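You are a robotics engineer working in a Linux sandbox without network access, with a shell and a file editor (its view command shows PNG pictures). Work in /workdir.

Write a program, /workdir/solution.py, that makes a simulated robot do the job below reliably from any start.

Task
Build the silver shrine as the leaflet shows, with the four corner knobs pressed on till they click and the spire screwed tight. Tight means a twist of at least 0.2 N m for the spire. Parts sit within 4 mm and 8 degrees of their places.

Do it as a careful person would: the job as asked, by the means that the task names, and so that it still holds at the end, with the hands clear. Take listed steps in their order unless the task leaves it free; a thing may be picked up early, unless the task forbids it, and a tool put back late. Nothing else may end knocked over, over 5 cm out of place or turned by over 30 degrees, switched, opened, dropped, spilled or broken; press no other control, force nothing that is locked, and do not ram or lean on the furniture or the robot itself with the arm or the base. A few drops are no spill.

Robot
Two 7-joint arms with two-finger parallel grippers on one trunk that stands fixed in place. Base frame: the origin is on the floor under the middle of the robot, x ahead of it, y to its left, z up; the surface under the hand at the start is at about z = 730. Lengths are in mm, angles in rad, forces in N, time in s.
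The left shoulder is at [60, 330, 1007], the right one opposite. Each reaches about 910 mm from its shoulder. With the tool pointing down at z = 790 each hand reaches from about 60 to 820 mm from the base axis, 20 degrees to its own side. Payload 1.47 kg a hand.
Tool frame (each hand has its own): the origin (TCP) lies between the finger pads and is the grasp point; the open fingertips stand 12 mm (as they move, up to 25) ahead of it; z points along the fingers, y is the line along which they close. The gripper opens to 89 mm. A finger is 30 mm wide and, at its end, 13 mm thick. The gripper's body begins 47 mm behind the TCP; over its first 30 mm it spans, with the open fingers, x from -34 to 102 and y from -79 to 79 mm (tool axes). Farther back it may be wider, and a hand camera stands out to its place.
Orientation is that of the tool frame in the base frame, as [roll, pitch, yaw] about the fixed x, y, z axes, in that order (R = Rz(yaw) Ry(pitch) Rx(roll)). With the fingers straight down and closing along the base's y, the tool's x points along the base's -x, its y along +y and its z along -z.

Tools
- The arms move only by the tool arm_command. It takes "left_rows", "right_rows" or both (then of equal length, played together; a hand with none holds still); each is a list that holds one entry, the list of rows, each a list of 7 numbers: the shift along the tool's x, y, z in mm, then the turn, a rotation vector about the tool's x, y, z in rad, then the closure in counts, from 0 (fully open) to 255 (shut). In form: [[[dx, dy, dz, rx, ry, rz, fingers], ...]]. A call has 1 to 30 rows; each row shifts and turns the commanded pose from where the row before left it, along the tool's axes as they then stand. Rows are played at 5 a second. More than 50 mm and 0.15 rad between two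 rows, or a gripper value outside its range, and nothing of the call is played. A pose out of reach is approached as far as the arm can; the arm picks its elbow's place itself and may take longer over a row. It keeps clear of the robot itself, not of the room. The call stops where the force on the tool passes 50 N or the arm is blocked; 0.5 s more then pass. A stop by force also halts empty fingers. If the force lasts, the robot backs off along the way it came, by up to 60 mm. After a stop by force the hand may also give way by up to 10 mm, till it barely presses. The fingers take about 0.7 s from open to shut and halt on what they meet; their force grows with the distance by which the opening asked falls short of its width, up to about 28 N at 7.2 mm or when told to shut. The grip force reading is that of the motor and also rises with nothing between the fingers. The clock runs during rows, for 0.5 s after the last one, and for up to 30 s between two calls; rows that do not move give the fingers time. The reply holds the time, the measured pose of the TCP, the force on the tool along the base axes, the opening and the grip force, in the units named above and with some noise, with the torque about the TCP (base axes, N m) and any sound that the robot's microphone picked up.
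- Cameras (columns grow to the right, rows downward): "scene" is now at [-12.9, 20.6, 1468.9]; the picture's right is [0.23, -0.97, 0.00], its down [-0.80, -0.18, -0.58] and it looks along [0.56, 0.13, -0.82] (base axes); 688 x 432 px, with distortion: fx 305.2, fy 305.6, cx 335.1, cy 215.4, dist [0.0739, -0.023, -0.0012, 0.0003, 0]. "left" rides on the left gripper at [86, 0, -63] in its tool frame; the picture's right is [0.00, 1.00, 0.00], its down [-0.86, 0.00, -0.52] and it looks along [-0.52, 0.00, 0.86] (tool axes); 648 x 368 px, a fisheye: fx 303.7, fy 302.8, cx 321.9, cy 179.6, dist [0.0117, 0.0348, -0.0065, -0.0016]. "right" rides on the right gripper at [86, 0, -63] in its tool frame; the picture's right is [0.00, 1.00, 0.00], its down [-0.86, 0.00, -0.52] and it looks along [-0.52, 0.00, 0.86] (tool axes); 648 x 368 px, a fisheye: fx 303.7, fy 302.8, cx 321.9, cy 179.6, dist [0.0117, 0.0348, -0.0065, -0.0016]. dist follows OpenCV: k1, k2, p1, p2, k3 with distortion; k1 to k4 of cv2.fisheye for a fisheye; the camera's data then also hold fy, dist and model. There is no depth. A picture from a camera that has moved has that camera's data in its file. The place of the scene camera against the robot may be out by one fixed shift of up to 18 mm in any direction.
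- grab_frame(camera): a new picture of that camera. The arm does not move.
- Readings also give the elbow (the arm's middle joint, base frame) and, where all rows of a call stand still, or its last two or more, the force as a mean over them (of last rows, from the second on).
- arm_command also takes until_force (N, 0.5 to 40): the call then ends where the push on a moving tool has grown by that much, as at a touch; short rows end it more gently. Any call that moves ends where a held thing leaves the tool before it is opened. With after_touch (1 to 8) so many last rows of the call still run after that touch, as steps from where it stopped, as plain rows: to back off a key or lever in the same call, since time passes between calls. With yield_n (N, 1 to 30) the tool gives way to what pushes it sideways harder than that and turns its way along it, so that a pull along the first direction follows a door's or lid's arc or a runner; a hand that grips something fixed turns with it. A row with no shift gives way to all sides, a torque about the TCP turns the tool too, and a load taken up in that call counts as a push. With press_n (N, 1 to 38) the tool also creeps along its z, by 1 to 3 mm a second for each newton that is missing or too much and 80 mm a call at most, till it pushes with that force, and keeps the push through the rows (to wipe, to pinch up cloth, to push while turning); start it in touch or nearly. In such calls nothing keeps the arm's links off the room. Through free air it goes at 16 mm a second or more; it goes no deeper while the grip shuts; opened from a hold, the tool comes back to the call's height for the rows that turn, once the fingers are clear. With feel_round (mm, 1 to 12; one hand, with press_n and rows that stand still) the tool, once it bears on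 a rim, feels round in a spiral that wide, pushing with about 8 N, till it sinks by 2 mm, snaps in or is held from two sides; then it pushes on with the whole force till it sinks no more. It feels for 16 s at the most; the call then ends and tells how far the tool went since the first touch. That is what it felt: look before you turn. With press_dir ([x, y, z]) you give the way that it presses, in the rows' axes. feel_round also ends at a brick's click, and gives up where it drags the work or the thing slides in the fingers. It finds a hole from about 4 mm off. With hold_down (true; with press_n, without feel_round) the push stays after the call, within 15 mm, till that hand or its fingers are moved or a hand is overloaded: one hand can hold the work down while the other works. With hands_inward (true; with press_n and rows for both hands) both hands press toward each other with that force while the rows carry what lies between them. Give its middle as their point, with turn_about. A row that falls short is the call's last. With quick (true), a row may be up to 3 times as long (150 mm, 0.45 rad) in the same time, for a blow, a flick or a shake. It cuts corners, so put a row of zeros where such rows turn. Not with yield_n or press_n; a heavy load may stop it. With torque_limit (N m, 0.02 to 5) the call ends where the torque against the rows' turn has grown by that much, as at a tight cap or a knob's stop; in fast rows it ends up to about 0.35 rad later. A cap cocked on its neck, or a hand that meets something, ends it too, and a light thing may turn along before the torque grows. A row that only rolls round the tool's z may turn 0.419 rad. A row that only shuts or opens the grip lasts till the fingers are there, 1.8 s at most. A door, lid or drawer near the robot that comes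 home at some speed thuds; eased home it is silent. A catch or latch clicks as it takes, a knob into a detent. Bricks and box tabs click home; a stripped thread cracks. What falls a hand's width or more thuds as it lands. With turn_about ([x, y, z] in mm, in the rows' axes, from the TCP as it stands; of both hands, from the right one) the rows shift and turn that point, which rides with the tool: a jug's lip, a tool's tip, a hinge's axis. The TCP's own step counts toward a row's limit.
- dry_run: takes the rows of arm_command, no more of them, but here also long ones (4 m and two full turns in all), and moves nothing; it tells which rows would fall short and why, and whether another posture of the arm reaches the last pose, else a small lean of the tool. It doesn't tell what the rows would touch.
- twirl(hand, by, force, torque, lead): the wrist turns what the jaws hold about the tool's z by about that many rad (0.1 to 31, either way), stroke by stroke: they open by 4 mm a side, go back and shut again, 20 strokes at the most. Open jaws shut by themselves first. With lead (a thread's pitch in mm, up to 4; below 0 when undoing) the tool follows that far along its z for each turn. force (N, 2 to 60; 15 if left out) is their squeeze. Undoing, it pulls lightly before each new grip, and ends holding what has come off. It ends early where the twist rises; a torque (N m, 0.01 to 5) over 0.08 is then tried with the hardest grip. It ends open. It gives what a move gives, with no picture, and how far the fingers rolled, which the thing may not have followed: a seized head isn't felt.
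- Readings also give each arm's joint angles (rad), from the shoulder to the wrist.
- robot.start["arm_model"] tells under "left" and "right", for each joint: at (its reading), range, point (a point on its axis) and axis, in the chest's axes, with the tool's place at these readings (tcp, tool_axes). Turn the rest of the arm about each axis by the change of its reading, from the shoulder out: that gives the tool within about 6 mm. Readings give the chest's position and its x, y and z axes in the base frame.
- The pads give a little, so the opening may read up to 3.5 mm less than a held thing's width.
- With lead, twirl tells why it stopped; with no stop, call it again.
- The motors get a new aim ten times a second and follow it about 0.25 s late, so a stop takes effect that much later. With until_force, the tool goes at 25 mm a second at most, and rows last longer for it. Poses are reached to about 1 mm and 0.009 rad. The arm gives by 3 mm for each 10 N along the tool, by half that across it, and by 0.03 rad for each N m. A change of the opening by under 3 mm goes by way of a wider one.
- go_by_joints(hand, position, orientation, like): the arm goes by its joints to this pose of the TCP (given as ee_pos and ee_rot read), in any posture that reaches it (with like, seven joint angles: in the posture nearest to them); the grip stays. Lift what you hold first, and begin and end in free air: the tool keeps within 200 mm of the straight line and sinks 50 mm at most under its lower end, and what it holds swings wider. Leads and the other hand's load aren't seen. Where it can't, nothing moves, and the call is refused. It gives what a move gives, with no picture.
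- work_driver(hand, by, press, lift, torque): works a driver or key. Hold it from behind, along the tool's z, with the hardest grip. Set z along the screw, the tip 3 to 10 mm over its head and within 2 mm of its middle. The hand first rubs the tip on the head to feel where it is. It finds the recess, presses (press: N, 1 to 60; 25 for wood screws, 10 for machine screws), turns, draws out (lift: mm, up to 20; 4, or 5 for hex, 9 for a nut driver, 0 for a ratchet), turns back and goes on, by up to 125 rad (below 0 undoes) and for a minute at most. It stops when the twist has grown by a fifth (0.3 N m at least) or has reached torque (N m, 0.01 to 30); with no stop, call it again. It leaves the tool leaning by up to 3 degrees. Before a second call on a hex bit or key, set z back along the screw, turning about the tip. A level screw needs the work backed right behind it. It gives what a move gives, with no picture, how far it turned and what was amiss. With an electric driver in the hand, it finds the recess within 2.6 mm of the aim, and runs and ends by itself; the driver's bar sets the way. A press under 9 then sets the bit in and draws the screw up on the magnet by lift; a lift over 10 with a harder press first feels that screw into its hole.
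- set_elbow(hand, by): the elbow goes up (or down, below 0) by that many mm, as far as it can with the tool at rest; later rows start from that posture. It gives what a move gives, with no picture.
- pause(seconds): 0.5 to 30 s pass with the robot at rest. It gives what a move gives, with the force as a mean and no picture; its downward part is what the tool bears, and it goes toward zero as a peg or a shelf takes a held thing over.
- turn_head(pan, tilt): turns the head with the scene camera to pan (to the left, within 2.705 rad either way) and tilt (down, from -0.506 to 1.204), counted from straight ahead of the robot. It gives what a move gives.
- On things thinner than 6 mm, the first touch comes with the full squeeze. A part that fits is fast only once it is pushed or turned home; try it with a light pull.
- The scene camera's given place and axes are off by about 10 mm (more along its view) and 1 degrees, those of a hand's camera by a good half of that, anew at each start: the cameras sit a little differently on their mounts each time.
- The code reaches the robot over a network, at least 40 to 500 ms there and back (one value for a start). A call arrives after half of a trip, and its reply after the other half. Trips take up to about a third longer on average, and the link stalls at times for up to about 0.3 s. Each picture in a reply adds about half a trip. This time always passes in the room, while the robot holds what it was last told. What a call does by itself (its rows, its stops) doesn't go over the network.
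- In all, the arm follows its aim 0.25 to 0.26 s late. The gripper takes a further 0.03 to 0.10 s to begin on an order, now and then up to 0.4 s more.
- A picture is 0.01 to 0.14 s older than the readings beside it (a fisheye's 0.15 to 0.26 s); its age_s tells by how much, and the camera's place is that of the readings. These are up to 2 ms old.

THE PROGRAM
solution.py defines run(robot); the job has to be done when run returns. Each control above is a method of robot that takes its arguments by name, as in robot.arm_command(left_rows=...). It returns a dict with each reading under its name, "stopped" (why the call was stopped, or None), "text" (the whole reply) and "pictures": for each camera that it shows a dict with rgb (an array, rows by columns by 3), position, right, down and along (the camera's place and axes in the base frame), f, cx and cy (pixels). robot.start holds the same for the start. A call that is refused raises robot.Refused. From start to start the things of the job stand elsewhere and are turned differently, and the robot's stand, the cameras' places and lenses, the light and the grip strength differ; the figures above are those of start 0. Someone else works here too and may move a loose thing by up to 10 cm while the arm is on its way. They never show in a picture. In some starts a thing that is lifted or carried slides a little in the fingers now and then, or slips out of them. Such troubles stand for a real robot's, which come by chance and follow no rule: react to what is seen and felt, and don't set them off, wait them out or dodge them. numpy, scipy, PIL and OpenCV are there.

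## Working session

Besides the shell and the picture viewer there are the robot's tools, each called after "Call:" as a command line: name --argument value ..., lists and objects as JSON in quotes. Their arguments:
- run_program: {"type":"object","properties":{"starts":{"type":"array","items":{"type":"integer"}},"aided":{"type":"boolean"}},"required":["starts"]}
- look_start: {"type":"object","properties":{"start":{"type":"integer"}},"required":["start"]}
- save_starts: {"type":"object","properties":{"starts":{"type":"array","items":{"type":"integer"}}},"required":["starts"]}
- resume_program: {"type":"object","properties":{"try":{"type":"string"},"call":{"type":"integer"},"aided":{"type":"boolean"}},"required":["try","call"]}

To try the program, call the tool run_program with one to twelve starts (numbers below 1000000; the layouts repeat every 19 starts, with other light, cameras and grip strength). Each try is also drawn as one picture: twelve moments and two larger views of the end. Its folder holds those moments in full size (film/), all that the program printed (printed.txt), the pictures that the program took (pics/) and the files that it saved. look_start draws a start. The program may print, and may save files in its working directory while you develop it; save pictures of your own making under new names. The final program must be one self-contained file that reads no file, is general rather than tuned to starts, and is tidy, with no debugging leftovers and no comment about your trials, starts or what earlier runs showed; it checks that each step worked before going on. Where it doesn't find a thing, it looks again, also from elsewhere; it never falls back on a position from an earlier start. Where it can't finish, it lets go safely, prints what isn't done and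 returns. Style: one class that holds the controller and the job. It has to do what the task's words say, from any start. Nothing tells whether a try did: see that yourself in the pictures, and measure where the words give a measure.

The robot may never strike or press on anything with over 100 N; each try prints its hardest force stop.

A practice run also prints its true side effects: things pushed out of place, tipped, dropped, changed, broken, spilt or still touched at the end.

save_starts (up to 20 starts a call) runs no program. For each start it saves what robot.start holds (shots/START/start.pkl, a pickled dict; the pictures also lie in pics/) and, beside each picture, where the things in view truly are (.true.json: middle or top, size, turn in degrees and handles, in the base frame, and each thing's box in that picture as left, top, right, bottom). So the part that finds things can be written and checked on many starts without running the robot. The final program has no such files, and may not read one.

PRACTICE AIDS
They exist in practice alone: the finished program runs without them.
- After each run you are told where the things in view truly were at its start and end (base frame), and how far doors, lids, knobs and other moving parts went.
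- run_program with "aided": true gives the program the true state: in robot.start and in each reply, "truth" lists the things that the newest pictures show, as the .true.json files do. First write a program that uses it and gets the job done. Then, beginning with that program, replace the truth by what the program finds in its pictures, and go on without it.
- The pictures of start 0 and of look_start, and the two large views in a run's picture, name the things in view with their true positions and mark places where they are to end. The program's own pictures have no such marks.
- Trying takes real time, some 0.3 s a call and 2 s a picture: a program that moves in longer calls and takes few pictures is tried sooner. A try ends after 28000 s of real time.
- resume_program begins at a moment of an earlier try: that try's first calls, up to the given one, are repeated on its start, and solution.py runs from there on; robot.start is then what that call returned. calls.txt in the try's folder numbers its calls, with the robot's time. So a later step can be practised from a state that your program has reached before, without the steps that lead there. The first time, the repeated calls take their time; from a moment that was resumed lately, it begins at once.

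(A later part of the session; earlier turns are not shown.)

```bash
cd /workdir && ls && wc -l src/*.py src_v1/*.py dev/*.py && cat src/a_head.py
```

```text
__pycache__
data
dev
final.py
pics
runs
shots
solution.py
src
src_v1
start0
   467 src/a_head.py
   192 src/b_move.py
   178 src/c_see.py
   155 src/d_find.py
    68 src/e_plan.py
   205 src/f_job.py
   402 src_v1/a_head.py
   192 src_v1/b_move.py
   178 src_v1/c_see.py
   155 src_v1/d_find.py
    68 src_v1/e_plan.py
   205 src_v1/f_job.py
    70 dev/ba.py
    37 dev/base.py
    60 dev/cal1.py
    17 dev/cal2.py
    14 dev/cal3.py
    13 dev/cal4.py
    16 dev/col.py
    20 dev/e1.py
    31 dev/e2.py
    22 dev/e3.py
    24 dev/e4.py
    21 dev/e5.py
    19 dev/e6.py
    21 dev/e7.py
   126 dev/eng.py
    12 dev/k1.py
    49 dev/kin.py
    44 dev/learn.py
    20 dev/lf.py
    76 dev/m0.py
    69 dev/m1.py
    21 dev/map1.py
    13 dev/map2.py
    22 dev/meas1.py
     1 dev/model15.py
    14 dev/mont.py
    42 dev/off.py
     5 dev/r1.py
    11 dev/r2.py
    13 dev/r3.py
    19 dev/rv.py
    13 dev/t1.py
    21 dev/t2.py
    13 dev/t3.py
    12 dev/t4.py
    84 dev/tail.py
     6 dev/v1.py
    28 dev/v2.py
     8 dev/v3.py
    37 dev/v4.py
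    27 dev/x1.py
  3656 total
"""Builds the silver shrine of the leaflet with both arms and their hand cameras.

Lengths are in mm and angles in rad. A pose is a 4 x 4 matrix. A thing's own
frame has its origin in the middle of the face that it stands on, z upward.
"""
import functools
import itertools
from types import SimpleNamespace as Record

import cv2
import numpy as np
from numpy.linalg import inv, norm
from scipy.optimize import linear_sum_assignment
from scipy.spatial.transform import Rotation

UP = np.array([0.0, 0.0, 1.0])
SIDE = {"left": 1, "right": -1}
OTHER = {"left": "right", "right": "left"}
TABLE_Z = 730.0
MAT_Z = 745.0
PLATFORM_HEIGHT = 36.0
TRAY_HALF = np.array([370, 185])
MAP_CORNER = np.array([50, -800])
MAP_SHAPE = (1000, 1650)
CAMERA = np.array([86.0, 0.0, -63.0])
GAZE = np.array([-0.5165, 0.0, 0.8563])
OPEN = 88.8
FINGER = ((9, 8, 0), (15, 42, 8), (24, 52, 42))  # thickness, from and to how far behind the tip
QUARTER = np.pi / 2
LEANS = (0, 0.2, -0.2, 0.4, -0.4, 0.65, -0.65, 0.9, 1.15, 1.38, QUARTER)
MARGINS = ((12, 0), (7, 0.3), (4, 0.8), (2, 1.6), (0, 4))  # room around the hand, and its cost
LEVEL = (3, 3, 0.05, 0.001, 0.001, 0.04)  # how far a thing that stands level may shift and turn in a fit
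# Tool poses over the platform: turn, pitch, height, shift ahead and aside.
CALIBRATION_POSES = ((2.4, 0, 210, 0, 0), (1.6, 0, 210, 90, 60), (0.8, 0.5, 210, -60, -60), (0, 0, 210, 90, -60),
                     (-0.8, 0.4, 210, 0, 60), (-1.6, 0, 210, 0, 0), (-2.4, 0, 210, 90, 0), (-2.4, 0, 125, 0, 0),
                     (-0.8, 0, 125, 20, 0), (0.8, 0, 125, 0, 0), (2.4, 0, 125, 20, 0))
TINTS = {"silver": (1, 0.98, 0.94), "gold": (1, 0.75, 0.26), "red": (1, 0.22, 0.27),
         "wood": (1, 0.8, 0.56), "blue": (0.5, 0.62, 1)}


# ---------------------------------------------------------------- geometry

def rot(vector):
    return cv2.Rodrigues(np.asarray(vector, float))[0]


def rotvec(matrix):
    return Rotation.from_matrix(matrix[:3, :3]).as_rotvec()


def pose(position=(0, 0, 0), turn=0.0):
    """Pose from a position and a yaw angle, a rotation vector or a rotation matrix."""
    result = np.eye(4)
    turn = turn * UP if np.ndim(turn) == 0 else np.asarray(turn)
    result[:3, :3] = rot(turn) if turn.ndim == 1 else turn
    result[:3, 3] = position
    return result


def twist(x):
    return pose(x[:3], x[3:6])


def apply(frame, points):
    return np.asarray(points, float) @ frame[:3, :3].T + frame[:3, 3]


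def shifted(frame, vector):
    return pose(frame[:3, 3] + vector, frame[:3, :3])


def unit(vector):
    return vector / (norm(vector, axis=-1, keepdims=True) + 1e-12)


def bearing(vector):
    return np.arctan2(vector[1], vector[0])


def tilt(frame):
    return np.arccos(np.clip(frame[2, 2], -1, 1))


def downward(position, heading, pitch=0.0):
    """Tool pose with the fingers down, the camera toward heading, pitched about the jaws' line."""
    return pose(position, rot(heading * UP) @ np.diag([1.0, -1, -1]) @ rot([0, pitch, 0]))


def fingertip(width):
    """How far the fingertips stand ahead of the TCP at this opening."""
    return np.sqrt(54.3 ** 2 - ((width - 18) / 2) ** 2) - 29.1


def around(count, first=0.0):
    return first + np.arange(count) * 2 * np.pi / count


def ramp(x, low, high):
    return np.clip((x - low) / (high - low), 0, 1)


# ------------------------------------------------------------------ shapes

def rectangle(x, y, dx, dy, z=0.0):
    return np.array([(x + a * dx / 2, y + b * dy / 2, z)
                     for a, b in ((-1, -1), (1, -1), (1, 1), (-1, 1))])


def ring(x, y, radius, z=0.0, corners=20):
    angles = around(corners)
    return np.c_[x + radius * np.cos(angles), y + radius * np.sin(angles), np.full(corners, z)]


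def box(x, y, dx, dy, low, high):
    return np.vstack([rectangle(x, y, dx, dy, low), rectangle(x, y, dx, dy, high)])


def turned(*profile):
    """Convex pieces of a round body, from (radius, height) pairs."""
    return [np.vstack([ring(0, 0, *a), ring(0, 0, *b)]) for a, b in zip(profile, profile[1:])]


def cut_out(*profile):
    """Convex pieces of an upright plate, from (half width, height) pairs."""
    return [np.vstack([rectangle(0, 0, 2 * a[0], 4, a[1]), rectangle(0, 0, 2 * b[0], 4, b[1])])
            for a, b in zip(profile, profile[1:]) if b[1] > a[1]]


def rims(*polygons):
    """Points and tangents along the rims of holes."""
    samples = []
    for polygon in polygons:
        for a, b in zip(polygon, np.roll(polygon, -1, 0)):
            count = max(1, int(norm(b - a) / 2.5))
            samples += [np.r_[a + (b - a) * (i + 0.5) / count, unit(b - a)] for i in range(count)]
    return np.array(samples)


def shell(low, high, step):
    """Points on the faces of a box."""
    axes = [np.linspace(a, b, int(np.ceil((b - a) / step)) + 1) for a, b in zip(low, high)]
    points = np.stack(np.meshgrid(*axes), -1).reshape(-1, 3)
    return points[(np.isclose(points, low) | np.isclose(points, high)).any(1)]


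def finger_pieces(width):
    """The fingers and their links, in the tool frame."""
    tip = fingertip(width)
    return [box(0, side * (width + thick) / 2, 30, thick, tip - back, tip - front)
            for side in (-1, 1) for thick, back, front in FINGER]


def hand_boxes(narrow, wide):
    """Boxes (two corners, a sampling step) that the hand fills while its opening goes from narrow to wide."""
    tip = fingertip(narrow)
    boxes = [((-34, -56, -77), (34, 56, -47), 6), ((-60, -60, -128), (40, 60, -77), 6),
             ((34, -25, -128), (106, 25, -47), 6), ((-55, -55, -260), (55, 55, -128), 12),
             ((-15, -wide / 2 - 34, -47), (15, wide / 2 + 34, min(tip - 52, -30)), 5)]
    for side, (thick, back, front) in itertools.product((-1, 1), FINGER):
        inner, outer = sorted((side * narrow / 2, side * (wide / 2 + thick)))
        boxes.append(((-15, inner, tip - back), (15, outer, tip - front), 3))
    return boxes


@functools.lru_cache(64)
def hand_points(narrow, wide):
    return np.vstack([shell(*b) for b in hand_boxes(narrow, wide)])


def in_hand(points, width, margin):
    """Whether any of these points, in a hand's tool frame, is within a margin of that hand."""
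    return any(((points > np.array(low) - margin) & (points < np.array(high) + margin)).all(1).any()
               for low, high, _ in hand_boxes(width, min(width + 10, OPEN)))


def grip(width, height, lean, depth, headings, aside=0, cost=0.0, use="pass"):
    """A way to grip a part on its axis at a height, the fingertips reaching depth beyond it.

    Its use is to "mount" the part, to "stand" it elsewhere or to "pass" it to the other hand.
    """
    local = downward(height * UP, 0, lean) @ pose((aside, 0, depth - fingertip(width)))
    return Record(width=width, height=height, lean=lean, cost=cost, use=use, headings=headings,
                  tools=np.array([pose(turn=heading) @ local for heading in headings]))


def grips(width, height, lowest, headings, leans=LEANS, cost=0.0, use="mount"):
    """The grips at a height of a part that keep the fingers above its height lowest."""
    room, found = height - lowest, []
    for lean, inset, depth in itertools.product(leans, (15, 10, 6, 3), {room, 10, 7.5, 5, 3}):
        if depth <= max(room, width / 2) and depth * np.cos(lean) + inset * abs(np.sin(lean)) <= room + 1e-6:
            weakness = 1.5 * max(0, 1 - depth / max(room, 7.5 * np.sin(lean))) + (15 - inset) / 12
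            for side in (1, -1) if inset < 15 and not lean else (np.sign(lean),):
                found.append(grip(width, height, lean, depth, headings, side * (15 - inset), cost + weakness, use))
    return found


def edge_grips(width, height):
    """Grips across the edges of a plate that lies flat."""
    return [grip(width, height, -QUARTER, depth, around(2, QUARTER), cost=cost) for depth, cost in ((6, 0), (1.2, 1))]


def approach(tool):
    """The steepest direction in which open fingers can leave a part."""
    return unit(UP - tool[2, 1] * tool[:3, 1])


def kind(skins, turns=0, holds=(), entry=0.0, holes=None, unseen=(), solid=None):
    """Describes a kind of thing.

    skins: its convex pieces by material; turns: how many turns about z look
    alike (0 if round); holds: its grips; entry: how far it sinks from first
    touch to its seat; holes: rims that show in pictures; unseen: pieces that
    only count as obstacles; solid: pieces that stand for the whole thing as
    an obstacle.
    """
    pieces = solid or [p for skin in skins.values() for p in skin] + list(unseen)
    corners = np.vstack(pieces)
    low, high = corners.min(0), corners.max(0)
    points = np.vstack([shell(p.min(0), p.max(0), 12) for p in pieces]) if turns else corners[::2]
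    return Record(skins=skins, turns=turns, grips=holds, entry=entry, holes=holes, pieces=pieces, points=points,
                  middle=(low + high) / 2, size=high - low, material=next(iter(skins)), stands=low[2] == 0)


def attitudes(shape, symmetric=False):
    """Turns that cover the ways in which a fallen part may lie."""
    count = int(np.clip(0.4 * shape.size.max(), 16, 48))
    leanings = [(lean, 0) for lean in np.linspace(0, np.pi, 9) if not symmetric or lean < 1.6]
    if shape.turns:
        leanings = leanings[2:7] + [(QUARTER, roll) for roll in (-0.45, 0.45)]
    return [pose(turn=yaw) @ pose(turn=(lean, 0, 0)) @ pose(turn=roll) for lean, roll in leanings
            for yaw in around(max(1, int(count * np.sin(lean))))]


CORNERS = [(-75, 52), (75, 52), (-75, -52), (75, -52)]
LEAFLET_LEAN = pose(turn=(-0.5, 0, 0))
KINDS = {
    "tray": kind(
        {"blue": [rectangle(0, 0, 728, 358)],
         "wood": [box(45, 130, 80, 26, 0, 20), box(-215, 80, 40, 40, 0, 16), box(-53, 105, 28, 86, 0, 14),
                  box(237.5, 120, 205, 32, 0, 20), box(240, 20, 200, 24, 0, 20),
                  box(240, -60, 200, 24, 0, 19)]},
        turns=1, unseen=[box(0, 0, 740, 370, -15, 0), box(-605, 0, 400, 900, -15, 17),
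                         box(-645, 0, 400, 900, -15, 80)]),
    "leaflet": kind(
        {"silver": [apply(LEAFLET_LEAN, box(0, 0, 424, 0, 0, 320))]}, turns=1,
        solid=[apply(LEAFLET_LEAN, box(0, 0, 424, 4, z, z + 8)) for z in range(0, 320, 8)]),
    "platform": kind(
        {"silver": [box(0, 0, 190, 150, -24, 0)]}, turns=1,
        holes=rims(rectangle(0, 0, 190, 150), *[rectangle(x, y, 13.4, 13.4) for x, y in CORNERS],
                   rectangle(-75, 0, 7.4, 33.2), rectangle(75, 0, 7.4, 33.2), rectangle(0, 52, 53.2, 7.4),
                   ring(0, 8, 7.6), ring(-36, -42, 5.9), ring(36, -42, 5.9)),
        unseen=[box(0, -86, 70, 22, -36, -12)]),
    "arch": kind(
        {"silver": cut_out((25, -15), (25, 0), (52, 0), (52, 42), (49, 48), (49.5, 56), (47, 61), (40.5, 66),
                           (39, 72), (35, 77), (26, 81), (21, 86), (16, 88), (0, 90)),
         "red": cut_out((48, 3), (48, 42), (45, 58), (34, 73), (15, 84))},
        turns=2, entry=15, holds=grips(4, 62, 50, around(2)) + edge_grips(50, -16.5)),
    "seat": kind(
        {"gold": turned((6, -12), (6, 0), (26.5, 0), (26.5, 3), (23.5, 12.5), (26.2, 17), (28, 26))},
        entry=12, holes=rims(ring(0, 0, 23.3, 26)),
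        holds=grips(56, 14, 2, around(24)) + [grip(53, 1.5, lean, 9, around(24)) for lean in (np.pi, 2.6, -2.6)]),
    "cushion": kind(
        {"red": turned((19.7, 0), (22.5, 3), (22.5, 14.5), (19.7, 18))},
        entry=6, holds=grips(45, 13.5, 8.5, around(24)) + grips(45, 11, 1.5, around(24), use="stand")),
    "vase": kind(
        {"silver": turned((4, -10), (4, 0), (8.5, 0), (9, 3), (11, 11), (10, 19), (6, 23), (9.5, 31))},
        entry=10, holds=grips(21, 11, 3, around(24))),
    "railing": kind(
        {"silver": cut_out((15, -14), (15, 0), (39, 0), (39, 26), (35, 29))},
        turns=2, entry=14, holds=grips(4, 18, 8, around(2)) + edge_grips(78, 8)),
    "pillar": kind(
        {"silver": [box(0, 0, 10, 10, -15, 0), box(0, 0, 19, 19, 0, 13), box(0, 0, 19, 19, 97, 105)]
         + turned((8, 13), (10, 20), (10, 26), (7, 33), (7, 88), (9, 97)),
         "gold": turned((2.75, 105), (2.75, 125))},
        turns=4, entry=15,
        holds=grips(19, 101, 88, around(4)) + [grip(14, z, -QUARTER, 7, around(24)) for z in (52, 68)]),
    "canopy": kind(
        {"silver": [box(0, 0, 180, 134, 0, 12)], "gold": turned((3, 36), (3, 86))},
        turns=2, entry=20, holds=grips(48, 28, 19, around(24), LEANS[:7]),
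        holes=rims(rectangle(0, 0, 180, 134, 12), *[ring(x, y, 4, 12, 12) for x, y in CORNERS],
                   rectangle(0, -52, 33.2, 7.4, 12), rectangle(0, 52, 33.2, 7.4, 12)),
        unseen=turned((30, 12), (24, 18), (24, 36))),
    "knob": kind(
        {"gold": turned((9, 0), (9, 11.5), (5.5, 12.5), (8.2, 17), (4.3, 21.5), (0, 30))},
        entry=8, holds=grips(18, 7, 2, around(24)) + grips(16.4, 17, 13, around(24), cost=1, use="stand")),
    "gable": kind(
        {"gold": cut_out((15, -12), (15, 0), (40, 0), (40, 7), (32, 12), (27.5, 19), (18, 22), (0, 37))},
        turns=2, entry=12, holds=grips(4, 21, 12, around(2)) + edge_grips(80, -1)),
    "dome": kind(
        {"silver": turned((23.5, 0), (23.5, 3), (26.5, 6), (28.5, 12), (27.4, 18), (24.5, 23), (19, 30),
                          (11.5, 36), (11.5, 42))},
        entry=50,
        holds=grips(56, 12, 4, around(24)) + [grip(56, 12, lean, 8, around(24)) for lean in (np.pi, -2.5, -2.0)]),
    "spire": kind(
        {"gold": turned((12.8, 0), (12.8, 13), (7.5, 14.5), (10.5, 17), (11.5, 21), (10.5, 24),
                        (7, 27.5), (4, 31), (3, 37), (0, 42.5))},
        entry=2, holds=[grip(25.5, 7, 0, 5, around(24), use="mount")] + grips(25.5, 7, 2, around(24), use="stand")
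        + grips(23, 21, 16, around(24), cost=1, use="stand")),
}

# Where parts stand in the tray's racks, and how many lie loose.
RACKS = {
    "arch": [pose((45, 130, 20))],
    "seat": [pose((-215, 80, 16))],
    "vase": [pose((-53, y, 14)) for y in (78, 132)],
    "railing": [pose((x, -60, 19)) for x in (185, 295)],
    "pillar": [pose((x, 120, 20)) for x in (155, 210, 265, 320)],
    "gable": [pose((x, 20, 20)) for x in (185, 295)],
}
LOOSE = {"canopy": 1, "cushion": 1, "dome": 1, "spire": 1, "knob": 4}

# The leaflet's steps: the kind of part, the thing that it goes on and its places there.
STEPS = [
    ("arch", "platform", [pose((0, 52, 0))]),
    ("seat", "platform", [pose((0, 8, 0))]),
    ("cushion", "platform", [pose((0, 8, 20))]),
    ("vase", "platform", [pose((x, -42, 0)) for x in (-36, 36)]),
    ("railing", "platform", [pose((x, 0, 0), np.pi / 2) for x in (-75, 75)]),
    ("pillar", "platform", [pose((x, y, 0)) for x, y in CORNERS]),
    ("canopy", "platform", [pose((0, 0, 105))]),
    ("knob", "canopy", [pose((x, y, 12)) for x, y in CORNERS]),
    ("gable", "canopy", [pose((0, y, 12)) for y in (52, -52)]),
    ("dome", "canopy", [pose((0, 0, 36))]),
    ("spire", "canopy", [pose((0, 0, 84))]),
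]


# ---------------------------------------------------------------- pictures

def project(lens, points):
    """Pixels of points given in a fisheye camera's frame."""
    radius = np.hypot(points[..., 0], points[..., 1]) + 1e-9
    angle = np.arctan2(radius, points[..., 2])
    t = np.minimum(angle ** 2, 2.5)
    scale = angle * (1 + t * (lens[4] + t * (lens[5] + t * (lens[6] + t * lens[7])))) / radius
    return points[..., :2] * scale[..., None] * lens[:2] + lens[2:4]


def sample(image, pixels):
    """Values of an 8-bit image, from 0 to 1, at a two-dimensional array of pixels."""
    return cv2.remap(image, pixels.astype(np.float32), None, cv2.INTER_LINEAR) / np.float32(255)


def read_picture(picture, hand):
    """Turns a hand camera's picture into masks of the materials and of what the fingers leave clear."""
    smooth = cv2.GaussianBlur(picture["rgb"].astype(np.float32), (0, 0), 0.6)
    logs, bright = np.log(smooth + 2), smooth.max(-1)
    red, blue = logs[..., 0] - logs[..., 1], logs[..., 2] - logs[..., 1]
    mat = (blue > 0.3) & (red < 0) & (bright > 35)
    if mat.sum() > 2000:
        red = red - np.clip(np.median(red[mat]) + 0.24, -0.15, 0.15)
        blue = blue - np.clip(np.median(blue[mat]) - 0.48, -0.15, 0.15)
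    dark = (bright < 52) & (abs(blue) < 0.3) & (abs(red) < 0.25)
    dark[:170] = False
    labels = cv2.connectedComponents(cv2.morphologyEx(np.uint8(dark), cv2.MORPH_OPEN, np.ones((5, 5))))[1]
    rows, columns = np.indices(dark.shape)
    hidden = (labels > 0) & np.isin(labels, labels[-4])
    hidden |= np.hypot(columns - picture["cx"], rows - picture["cy"]) > 330
    masks = {"clear": 1 - cv2.dilate(np.uint8(hidden), np.ones((5, 5))),
             "blue": ramp(blue - red, 0.25, 0.5),
             "wood": ramp(red - blue, 0.0, 0.4),
             "gold": ramp(-blue, 0.55, 0.8) * ramp(red, 0.7, 0.5),
             "red": ramp(red, 0.6, 0.9),
             "silver": ramp(abs(red - blue - 0.07), 0.4, 0.22) * ramp(bright, 25, 50),
             "glare": ramp(smooth[..., :2].min(-1), 215, 235)}
    u, _, vt = np.linalg.svd(np.array([picture["right"], picture["down"], picture["along"]], float).T)
    return Record(hand=hand, rgb=np.ascontiguousarray(picture["rgb"], np.uint8),
                  masks={name: np.uint8(255 * mask) for name, mask in masks.items()},
                  given=pose(picture["position"], u @ vt),
                  lens=np.array([picture["f"], picture["fy"], picture["cx"], picture["cy"],
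                                 *picture["dist"][:4]]))


def outline(pieces, seen):
    """Points and tangents of the outline of convex pieces whose pose before the camera is seen."""
    facing = pose(turn=np.cross(unit(apply(seen, pieces[0].mean(0))), UP)) @ seen
    samples, sides = [], []
    for piece in pieces:
        local = apply(facing, piece)
        flat = 300 * local[:, :2] / np.maximum(local[:, 2:], 5)
        i = cv2.convexHull(np.float32(flat), returnPoints=False)[:, 0]
        j = np.append(i[1:], i[0])
        edge, run = flat[j] - flat[i], piece[j] - piece[i]
        length = norm(edge, axis=1) + 1e-9
        normal = edge[:, ::-1] * (1, -1) / length[:, None]
        sides.append(np.column_stack([normal, -(normal * flat[i]).sum(1)]))
        ends = np.cumsum(length)
        along = np.arange(1.25, ends[-1], max(2.5, ends[-1] / 800))
        k = np.searchsorted(ends, along)
        share = (1 - (ends[k] - along) / length[k])[:, None]
        samples.append(np.column_stack([piece[i][k] + share * run[k], unit(run)[k],
                                        flat[i][k] + share * edge[k] + 0.4 * normal[k], np.ones(len(k))]))
    samples = np.vstack(samples)
    firsts = np.cumsum([0] + [len(s) for s in sides[:-1]])
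    outside = np.maximum.reduceat(samples[:, 6:] @ np.vstack(sides).T, firsts, axis=1).min(1) > 0
    return samples[outside, :6]


def find_edges(view, seen, samples, material, spread):
    """Looks across each sample for the picture's edge.

    Returns the samples' pixels and normals, and each edge's offset, strength and visibility.
    """
    pixels = project(view.lens, apply(seen, samples[:, :3]))
    tangent = unit(project(view.lens, apply(seen, samples[:, :3] + 0.1 * samples[:, 3:])) - pixels)
    normal = tangent[:, ::-1] * (1, -1)
    steps = 0.5 * np.arange(-int(5 * spread) - 5, int(5 * spread) + 6)
    at = pixels[:, None] + normal[:, None] * steps[:, None]
    colour = sum(sample(view.rgb, at + k * tangent[:, None]) for k in (-1, 0, 1)) / 3
    change = colour[:, 4:-2] - colour[:, 2:-4] + 0.3 * (colour[:, 5:-1] - colour[:, 1:-5])
    gate = 0.3
    if material:
        tint = unit(np.array(TINTS[material]))
        change = change - 0.7 * (change @ tint)[..., None] * tint
        mask = sample(view.masks[material], at)
        if material == "gold":
            mask = np.maximum(mask, sample(view.masks["glare"], at))
        gate = 0.12 + np.clip(mask[:, :-6] - mask[:, 6:], 0, 1)
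    change, steps = norm(change, axis=-1), steps[3:-3]
    strength = gate * change / (change + 0.15 * colour.mean((1, 2))[:, None] + 0.016)
    strength[:, 1:-1] *= (change[:, 1:-1] >= change[:, :-2]) & (change[:, 1:-1] > change[:, 2:])
    strength[:, [0, -1]] = 0
    best = np.clip((strength * np.exp(-0.5 * (steps / spread) ** 2)).argmax(1), 1, len(steps) - 2)
    each = np.arange(len(best))
    before, peak, after = (change[each, best + k] for k in (-1, 0, 1))
    offset = steps[best] + 0.25 * np.clip((before - after) / np.minimum(before - 2 * peak + after, -1e-9), -1, 1)
    return pixels, normal, offset, strength[each, best], sample(view.masks["clear"], at).min(1) > 0.9


def edge_maps(view, material):
    """For each of 16 outward directions, how near each pixel is to an edge of the material."""
    colour = cv2.GaussianBlur(view.rgb.astype(np.float32) / 255, (0, 0), 0.9)
    mask = np.maximum(view.masks[material], view.masks["glare"] * (material == "gold"))
    grid = np.stack(np.indices(mask.shape)[::-1], -1)
    tint = unit(np.float32(TINTS[material]))
    slopes = [cv2.Sobel(colour, -1, dx, 1 - dx) / 5 for dx in (1, 0)]
    slopes = [slope - 0.7 * (slope @ tint)[..., None] * tint for slope in slopes]
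    maps = []
    for normal in np.float32(ring(0, 0, 1, corners=16)[:, :2]):
        change = norm(slopes[0] * normal[0] + slopes[1] * normal[1], axis=-1)
        inside, outside = sample(mask, grid - 2 * normal), sample(mask, grid + 2 * normal)
        gate = 0.3 * inside + 0.7 * np.maximum(inside - outside, 0)
        strength = gate * change / (change + 0.15 * colour.mean(-1) + 0.016)
        maps.append(cv2.blur(cv2.dilate(strength, np.ones((3, 3))), (3, 3)))
    return np.array(maps)


def heights(relief, points):
    """The relief's height under each point."""
    cells = np.clip(np.rint(points[..., :2] - MAP_CORNER).astype(int), 0, np.array(MAP_SHAPE) - 1)
    return relief[cells[..., 0], cells[..., 1]]


def above(relief, points):
    return (points[:, 2] > heights(relief, points)).all()


def in_sight(relief, points, eye):
    """Which points the relief leaves in sight of the eye."""
    rays = points[:, None] + unit(eye - points)[:, None] * np.arange(3, 180, 3.0)[:, None]
    return (rays[..., 2] > heights(relief, rays) - 1.5).all(1)


def widened(relief, margin):
    return cv2.dilate(relief, cv2.getStructuringElement(cv2.MORPH_ELLIPSE, (2 * margin + 1,) * 2))
```

```bash
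cd /workdir && cat src/b_move.py src/c_see.py
```

```text
class ShrineBuilder:
    """Moves the arms, keeps a model of the table from the hand cameras and builds the shrine."""

    def __init__(self, robot):
        self.robot = robot
        self.state = dict(robot.start)
        self.arms = robot.start["arm_model"]
        self.chest = pose(robot.start["chest position"], np.array(robot.start["chest axes"]).T)
        self.opening = {hand: OPEN for hand in SIDE}
        self.mounts = {hand: np.eye(4) for hand in SIDE}
        self.held = {hand: None for hand in SIDE}
        self.parked = {hand: False for hand in SIDE}
        self.calibrated = False
        self.things = []
        self.sounds = []

    # ------------------------------------------------------------------ arms

    def command(self, tool, **arguments):
        """Calls one of the robot's tools; returns why it stopped, if it did."""
        reply = getattr(self.robot, tool)(**arguments)
        self.state.update(reply)
        if reply.get("heard"):
            self.sounds.append(str(reply["heard"]))
        return reply["stopped"]

    def heard(self, sound):
        return any(sound in entry for entry in self.sounds)

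    def tcp(self, hand):
        return pose(self.state[hand + "_ee_pos"], Rotation.from_euler("xyz", self.state[hand + "_ee_rot"]).as_matrix())

    def joints(self, hand):
        return np.array(self.state[hand + "_joint angles"])

    def width(self, hand):
        return self.state[hand + "_width"]

    def shoulder(self, hand):
        return apply(self.chest, self.arms[hand]["point"][0])

    def outward(self, hand, point):
        """The heading from the shoulder toward a point."""
        return bearing(point - self.shoulder(hand))

    def forward(self, hand, angles):
        """The tool's pose, and a point on and the axis of each joint, at these angles."""
        arm = self.arms[hand]
        turn, shift, points, axes = self.chest[:3, :3], self.chest[:3, 3], [], []
        for point, axis, angle in zip(np.array(arm["point"]), unit(np.array(arm["axis"])), angles - arm["at"]):
            points.append(turn @ point + shift)
            axes.append(turn @ axis)
            turn = turn @ rot(axis * angle)
            shift = points[-1] - turn @ point
        return pose(turn @ arm["tcp"] + shift, turn @ np.array(arm["tool_axes"]).T), np.array(points), np.array(axes)

    def posture(self, hand, goal):
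        """Joint angles, with the elbow up, that reach a tool pose; None if there are none."""
        wrist = apply(goal, (0, 0, -250))
        if norm(wrist - self.shoulder(hand)) > 740:
            return None
        low, high = np.array(self.arms[hand]["range"]).T
        outward = self.outward(hand, wrist)
        roll = (outward - bearing(goal[:, 1]) + np.pi / 2) % (2 * np.pi) - np.pi
        angles = np.array([-SIDE[hand] * outward, 0, 0, 1.9, 0, 1.2, -SIDE[hand] * np.clip(roll, -2.7, 2.7)])
        upright = np.array([0, 0, 0.02, 0, 0, 0, 0])
        for _ in range(30):
            tool, points, axes = self.forward(hand, angles)
            error = np.concatenate([(goal - tool)[:3, 3] / 200, rotvec(goal[:3, :3] @ tool[:3, :3].T)])
            excess = angles - np.clip(angles, low + 0.3, high - 0.3)
            system = np.vstack([np.cross(axes, tool[:3, 3] - points).T / 200, axes.T,
                                np.diag(upright), 0.1 * np.diag(excess != 0), 0.02 * np.eye(7)])
            wanted = np.concatenate([error, -upright * angles, -0.1 * excess, np.zeros(7)])
            step = np.linalg.solve(system.T @ system, system.T @ wanted)
            angles = angles + step * min(1, 0.4 / (abs(step).max() + 1e-12))
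            if abs(step).max() < 3e-3:
                break
        inside = (angles > low + 0.12).all() and (angles < high - 0.12).all() and angles[3] > 0.45
        return angles if inside and norm(error) < 0.008 else None

    def arm_points(self, hand, angles):
        """Points around the wrist and the forearm."""
        points = self.forward(hand, angles)[1]
        middles = np.array([points[4], points[6], (points[3] + points[4]) / 2, points[3]])
        return (middles[:, None] + 65 * unit(shell((-1, -1, -1), (1, 1, 1), 0.5))).reshape(-1, 3)

    def row(self, hand, motion=(0, 0, 0, 0, 0, 0)):
        return [*map(float, motion), float(np.clip((OPEN - self.opening[hand]) / 0.349, 0, 255))]

    def play(self, hand, rows, **options):
        self.parked[hand] = False
        for first in range(0, len(rows), 30):
            stopped = self.command("arm_command", **{hand + "_rows": [rows[first:first + 30]]}, **options)
            if stopped:
                return stopped
        return None

    def line(self, hand, goal, step=35, **options):
        """Moves the tool straight to a pose; returns why it stopped short, if it did."""
        now = self.tcp(hand)
        shift, turn = (goal - now)[:3, 3], rotvec(inv(now) @ goal)
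        count = int(np.ceil(max(1, norm(shift) / step, norm(turn) / 0.14)))
        return self.play(hand, [self.row(hand, np.r_[shift @ now[:3, :3] @ rot(turn * i / count), turn] / count)
                                for i in range(count)], **options)

    def trim(self, hand, goal, tolerance=0.5):
        """Takes out what a move has left between the tool and its goal."""
        for _ in range(4):
            error = inv(goal) @ self.tcp(hand)
            if norm(error[:3, 3]) < tolerance and norm(rotvec(error)) < 0.008:
                return
            if self.line(hand, goal, until_force=8):
                return

    def jaws(self, hand, opening):
        self.opening[hand] = min(opening, OPEN)
        self.play(hand, [self.row(hand)])
        self.command("pause", seconds=0.5)

    def body(self, hand):
        """Points on the hand and on what it holds, in the tool frame."""
        part = self.held[hand]
        points = hand_points(self.width(hand) if part else 18, min(self.width(hand), OPEN))[::3]
        return np.vstack([points, apply(part.hold, part.kind.points)]) if part else points

    def raised(self, hand, frame, level):
        """The pose at that height above a frame, drawn toward the shoulder as far as reach needs."""
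        inward = unit((self.shoulder(hand) - frame[:3, 3]) * (1, 1, 0))
        for pull in range(0, 180, 20):
            higher = shifted(frame, pull * inward + (level - frame[2, 3]) * UP)
            angles = self.posture(hand, higher)
            if angles is not None:
                return higher, angles
        return None, None

    def route(self, hand, goal):
        """The lowest way to a goal that goes up, across by the joints and down; None if none is clear."""
        now, body, relief = self.tcp(hand), self.body(hand), self.relief()
        wide, close = widened(relief, 20) + 22, widened(relief, 1)
        for level in max(now[2, 3], goal[2, 3]) + np.arange(0, 330, 30):
            out, first = (now, self.joints(hand)) if level < now[2, 3] + 1 else self.raised(hand, now, level)
            back, last = self.raised(hand, goal, level)
            if out is None or back is None:
                continue
            across = [first + share * (last - first) for share in np.linspace(0, 1, 25)]
            slanted = [shifted(a, share * (b - a)[:3, 3]) for a, b in ((now, out), (goal, back))
                       for share in np.linspace(0.1, 1, 10) if norm((b - a)[:2, 3]) > 1]
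            if (all(above(wide, apply(self.forward(hand, angles)[0], body)) for angles in across)
                    and all(above(relief, self.arm_points(hand, angles)) for angles in across)
                    and all(above(close, apply(frame, body)) for frame in slanted)):
                return out, back, last
        return None

    def travel(self, hand, goal):
        """Takes the hand from free air to a pose in free air, clear of all known things."""
        for detour in (None, self.middle_pose(hand), self.rest_pose(hand)):
            if detour is not None:
                self.follow(hand, detour)
            if self.follow(hand, goal):
                return
        raise RuntimeError(f"the {hand} hand finds no way")

    def follow(self, hand, goal):
        way = self.route(hand, goal)
        if way is None:
            return False
        out, back, angles = way
        stopped = norm((out - self.tcp(hand))[:3, 3]) > 2 and self.line(hand, out)
        if not stopped:
            self.parked[hand] = False
            try:
                stopped = self.command("go_by_joints", hand=hand, position=back[:3, 3].tolist(), like=angles.tolist(),
                                       orientation=Rotation.from_matrix(back[:3, :3]).as_euler("xyz").tolist())
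            except self.robot.Refused:
                return False
        if not stopped and norm((goal - back)[:3, 3]) > 2:
            stopped = self.line(hand, goal, step=20)
        if stopped:
            raise RuntimeError(f"the {hand} hand was stopped on its way: {stopped}")
        return True

    def rest_pose(self, hand):
        return downward((330, SIDE[hand] * 500, 1100), -SIDE[hand] * np.pi / 2)

    def middle_pose(self, hand):
        return downward((430, SIDE[hand] * 250, 1140), 0)

    def park(self, hand):
        if not self.parked[hand]:
            self.travel(hand, self.rest_pose(hand))
            self.parked[hand] = True

    # ------------------------------------------------------------- the model

    def add(self, name, where, state, carrier=None):
        thing = Record(name=name, kind=KINDS[name], pose=where, state=state, carrier=carrier)
        self.things.append(thing)
        return thing

    def named(self, name, *states):
        return [t for t in self.things if t.name == name and (not states or t.state in states)]

    def update(self, thing, where):
        """Gives a thing a new pose; what it carries goes along."""
        change = where @ inv(thing.pose)
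        thing.pose = where
        for other in self.things:
            if other.carrier is thing:
                self.update(other, change @ other.pose)

    def relief(self, *without):
        """Height map of the table with all known things on it but these."""
        relief = np.full(MAP_SHAPE, TABLE_Z, np.float32)
        pieces = [apply(t.pose, piece) for t in self.things for piece in t.kind.pieces
                  if t.state not in ("held", "lost") and not any(t is w for w in without)]
        for piece in sorted(pieces, key=lambda p: p[:, 2].max()):
            corners = np.int32(np.rint(16 * (piece[:, :2] - MAP_CORNER)[:, ::-1]))
            cv2.fillConvexPoly(relief, cv2.convexHull(corners), float(piece[:, 2].max()), shift=4)
        return relief

    # ---------------------------------------------------------------- seeing

    def eye(self, view):
        """The camera's true pose for a picture."""
        return view.given @ self.mounts[view.hand]

    def masked(self, view, pieces, grow):
        """A copy of a view in which these pieces, given in the base frame, count as not seen."""
        cover, before = np.zeros(view.rgb.shape[:2], np.uint8), inv(self.eye(view))
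        for piece in pieces:
            points = apply(before, (piece[:, None] + piece[None, ::max(1, len(piece) // 8)]).reshape(-1, 3) / 2)
            points = np.vstack([points, apply(before, piece)])
            if points[:, 2].max() > 0:
                cv2.fillConvexPoly(cover, cv2.convexHull(np.int32(project(view.lens, points))), 255)
        clear = np.minimum(view.masks["clear"], 255 - cv2.dilate(cover, np.ones((2 * grow + 1,) * 2)))
        return Record(**{**vars(view), "masks": {**view.masks, "clear": clear}})

    def votes(self, views, material, points):
        """For a two-dimensional array of points, the share of the views that show the material there."""
        total, count = 0, 0
        for view in views:
            pixels = project(view.lens, np.float32(apply(inv(self.eye(view)), points)))
            clear = sample(view.masks["clear"], pixels)
            total, count = total + clear * sample(view.masks[material], pixels), count + clear
        return np.float32(total / np.maximum(count, 1.5))

    def fit(self, shape, views, seen_by, sigma, spreads, relief=None):
        """Fits the numbers x so that the shape, at seen_by(x, view), lies on the pictures' edges.

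        sigma is how far each number is expected to be from zero, spreads how
        many pixels from the shape an edge is looked for in each round.
        """
        count, sigma = len(sigma), np.array(sigma, float)
        x = np.zeros(count + len(views))
        for spread in spreads:
            rows, total = [np.zeros((0, len(x) + 3))], 0
            for index, view in enumerate(views):
                seen = seen_by(x[:count] * sigma, view)
                nudged = np.array([seen_by((x[:count] + 1e-3 * e) * sigma, view) for e in np.eye(count)])
                parts = [(material, outline(pieces, seen)) for material, pieces in shape.skins.items()]
                if shape.holes is not None and spread < 4:
                    parts.append((None, shape.holes))
                for material, samples in parts:
                    total += len(samples)
                    if relief is not None:
                        eye = self.eye(view)
                        samples = samples[in_sight(relief, apply(eye @ seen, samples[:, :3]), eye[:3, 3])]
                    if not len(samples):
                        continue
                    pixels, normal, offset, strength, visible = find_edges(view, seen, samples, material, spread)
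                    moved = samples[:, :3] @ nudged[:, :3, :3].transpose(0, 2, 1) + nudged[:, None, :3, 3]
                    slopes = np.zeros((len(samples), len(x)))
                    slopes[:, :count] = 1e3 * ((project(view.lens, moved) - pixels) * normal).sum(-1).T
                    slopes[:, count + index] = 0.7 if material else 0
                    offset = offset - slopes[:, count:] @ x[count:]
                    rows.append(np.column_stack([slopes, offset, strength, np.full(len(offset), index)])[visible])
            rows = np.vstack(rows)
            slopes, (offset, strength, source) = rows[:, :-3], rows[:, -3:].T
            step = np.zeros(len(x))
            for _ in range(5):
                weight = strength / (1 + ((offset - slopes @ step) / (0.4 * spread)) ** 2)
                normal_matrix = slopes.T @ (slopes * weight[:, None]) + np.eye(len(x))
                step = np.linalg.solve(normal_matrix, slopes.T @ (weight * offset) - x)
            x += step
        support = strength * np.exp(-0.5 * ((offset - slopes @ step) / 0.8) ** 2)
        return Record(x=x[:count] * sigma, score=support.sum() / max(len(support), 0.3 * total, 1),
                      scores=[support[source == i].sum() / max((source == i).sum(), 20) for i in range(len(views))],
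                      doubt=np.sqrt(np.diag(inv(normal_matrix)))[:count] * sigma)

    def refine(self, shape, guess, views, sigma, spreads=(6, 4, 2.5, 1.5, 1.2), relief=None, axes=np.eye(4)):
        """Fits a pose near the guess; sigma holds the shifts along and the turns about the axes."""
        pivot = pose(apply(guess, shape.middle), axes[:3, :3])
        local = inv(pivot) @ guess
        before = {id(view): inv(self.eye(view)) @ pivot for view in views}
        result = self.fit(shape, views, lambda x, view: before[id(view)] @ twist(x) @ local, sigma, spreads, relief)
        result.pose = pivot @ twist(result.x) @ local
        return result

    def best_views(self, views, point, count, relief=None):
        """The views that show a point from nearest and from the most different sides."""
        offers = []
        for view in views:
            eye = self.eye(view)
            around = project(view.lens, apply(inv(eye), point + ring(0, 0, 15)))
            if sample(view.masks["clear"], around[None]).mean() > 0.8 and (
                    relief is None or in_sight(relief, point[None], eye[:3, 3])[0]):
                offers.append((view, eye[:3, 3] - point))
        chosen = []
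        while offers and len(chosen) < count:
            worth = [min([norm(unit(ray) - unit(c[1])) for c in chosen] + [0.6]) / norm(ray) for _, ray in offers]
            chosen.append(offers.pop(np.argmax(worth)))
        return [view for view, _ in chosen]

    def scan(self, name, views, z, allowed=lambda point: True):
        """Poses, the likeliest first, where a map at height z shows the kind's main rectangle."""
        shape, step = KINDS[name], 5
        corner = shape.skins[shape.material][0].max(0)
        x, y = np.mgrid[150:850:step, -550:700:step]
        votes = self.votes(views, shape.material, np.stack([x, y, np.full(x.shape, z)], -1))
        reach = int(norm(corner[:2]) + 20) // step
        u, v = step * np.mgrid[-reach:reach + 1, -reach:reach + 1]
        yaws, responses = np.arange(0, np.pi, 12 / norm(corner)), []
        for yaw in yaws:
            beyond = np.maximum(abs(u * np.cos(yaw) + v * np.sin(yaw)) - corner[0],
                                abs(v * np.cos(yaw) - u * np.sin(yaw)) - corner[1])
            inner, outer = beyond < 0, (beyond > 5) & (beyond < 22)
            responses.append(cv2.filter2D(votes, -1, np.float32(inner / inner.sum() - outer / outer.sum()),
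                                          borderType=cv2.BORDER_CONSTANT))
        response, yaw = np.max(responses, 0), yaws[np.argmax(responses, 0)]
        peaks = np.argwhere((response == cv2.dilate(response, np.ones((21, 21)))) & (response > 0.25))
        peaks = [(i, j) for i, j in peaks if allowed(np.array([x[i, j], y[i, j], z]))]
        return [pose((x[i, j], y[i, j], z - corner[2]), yaw[i, j] + flip)
                for i, j in sorted(peaks, key=lambda p: -response[p[0], p[1]])[:3]
                for flip in (0, np.pi)[:3 - shape.turns]]

    def spots(self, name, views, middle, reach):
        """Points, the likeliest first, around which the views agree on a lump of the kind's material."""
        shape, step = KINDS[name], 3
        x, y = np.meshgrid(*[np.arange(m - r, m + r, step) for m, r in zip(middle, reach)], indexing="ij")
        levels = np.arange(TABLE_Z + 8, MAT_Z + PLATFORM_HEIGHT + 25, 7)
        size = np.median(shape.size) / step
        known = [apply(t.pose, piece) for t in self.things if t.state not in ("held", "lost")
                 for piece in t.kind.skins.get(shape.material, [])]
        views = [self.masked(view, known, 3) for view in views]
        responses = []
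        for z in levels:
            votes = self.votes(views, shape.material, np.stack([x, y, np.full(x.shape, z)], -1))
            responses.append(cv2.GaussianBlur(votes, (0, 0), size / 4) - 0.7 * cv2.GaussianBlur(votes, (0, 0), size))
        responses = np.array(responses)
        relief = self.relief()
        floor = heights(relief, np.stack([x, y], -1))
        responses[(levels[:, None, None] < floor + 2) | (levels[:, None, None] > floor + 0.6 * shape.size.max() + 18)] = 0
        response, z = responses.max(0), levels[responses.argmax(0)]
        peaks = np.argwhere((response == cv2.dilate(response, np.ones((7, 7)))) & (response > 0.15))
        return [(response[i, j], np.array([x[i, j], y[i, j], z[i, j]]))
                for i, j in sorted(peaks, key=lambda p: -response[p[0], p[1]])]

    def fit_with_mounts(self, shape, guess, views, spreads):
        """Fits a level thing's place together with the errors of the hand cameras' mounts."""
        def mounts(x):
            return {"left": self.mounts["left"] @ twist(x[4:10]), "right": self.mounts["right"] @ twist(x[10:])}

        def seen_by(x, view):
            return inv(view.given @ mounts(x)[view.hand]) @ guess @ pose(x[:3], x[3])

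        sigma = [10, 10, 0.1, 0.05] + 2 * [5, 5, 5, 0.006, 0.006, 0.006]
        result = self.fit(shape, views, seen_by, sigma, spreads)
        result.pose, result.mounts = guess @ pose(result.x[:3], result.x[3]), mounts(result.x)
        return result
```

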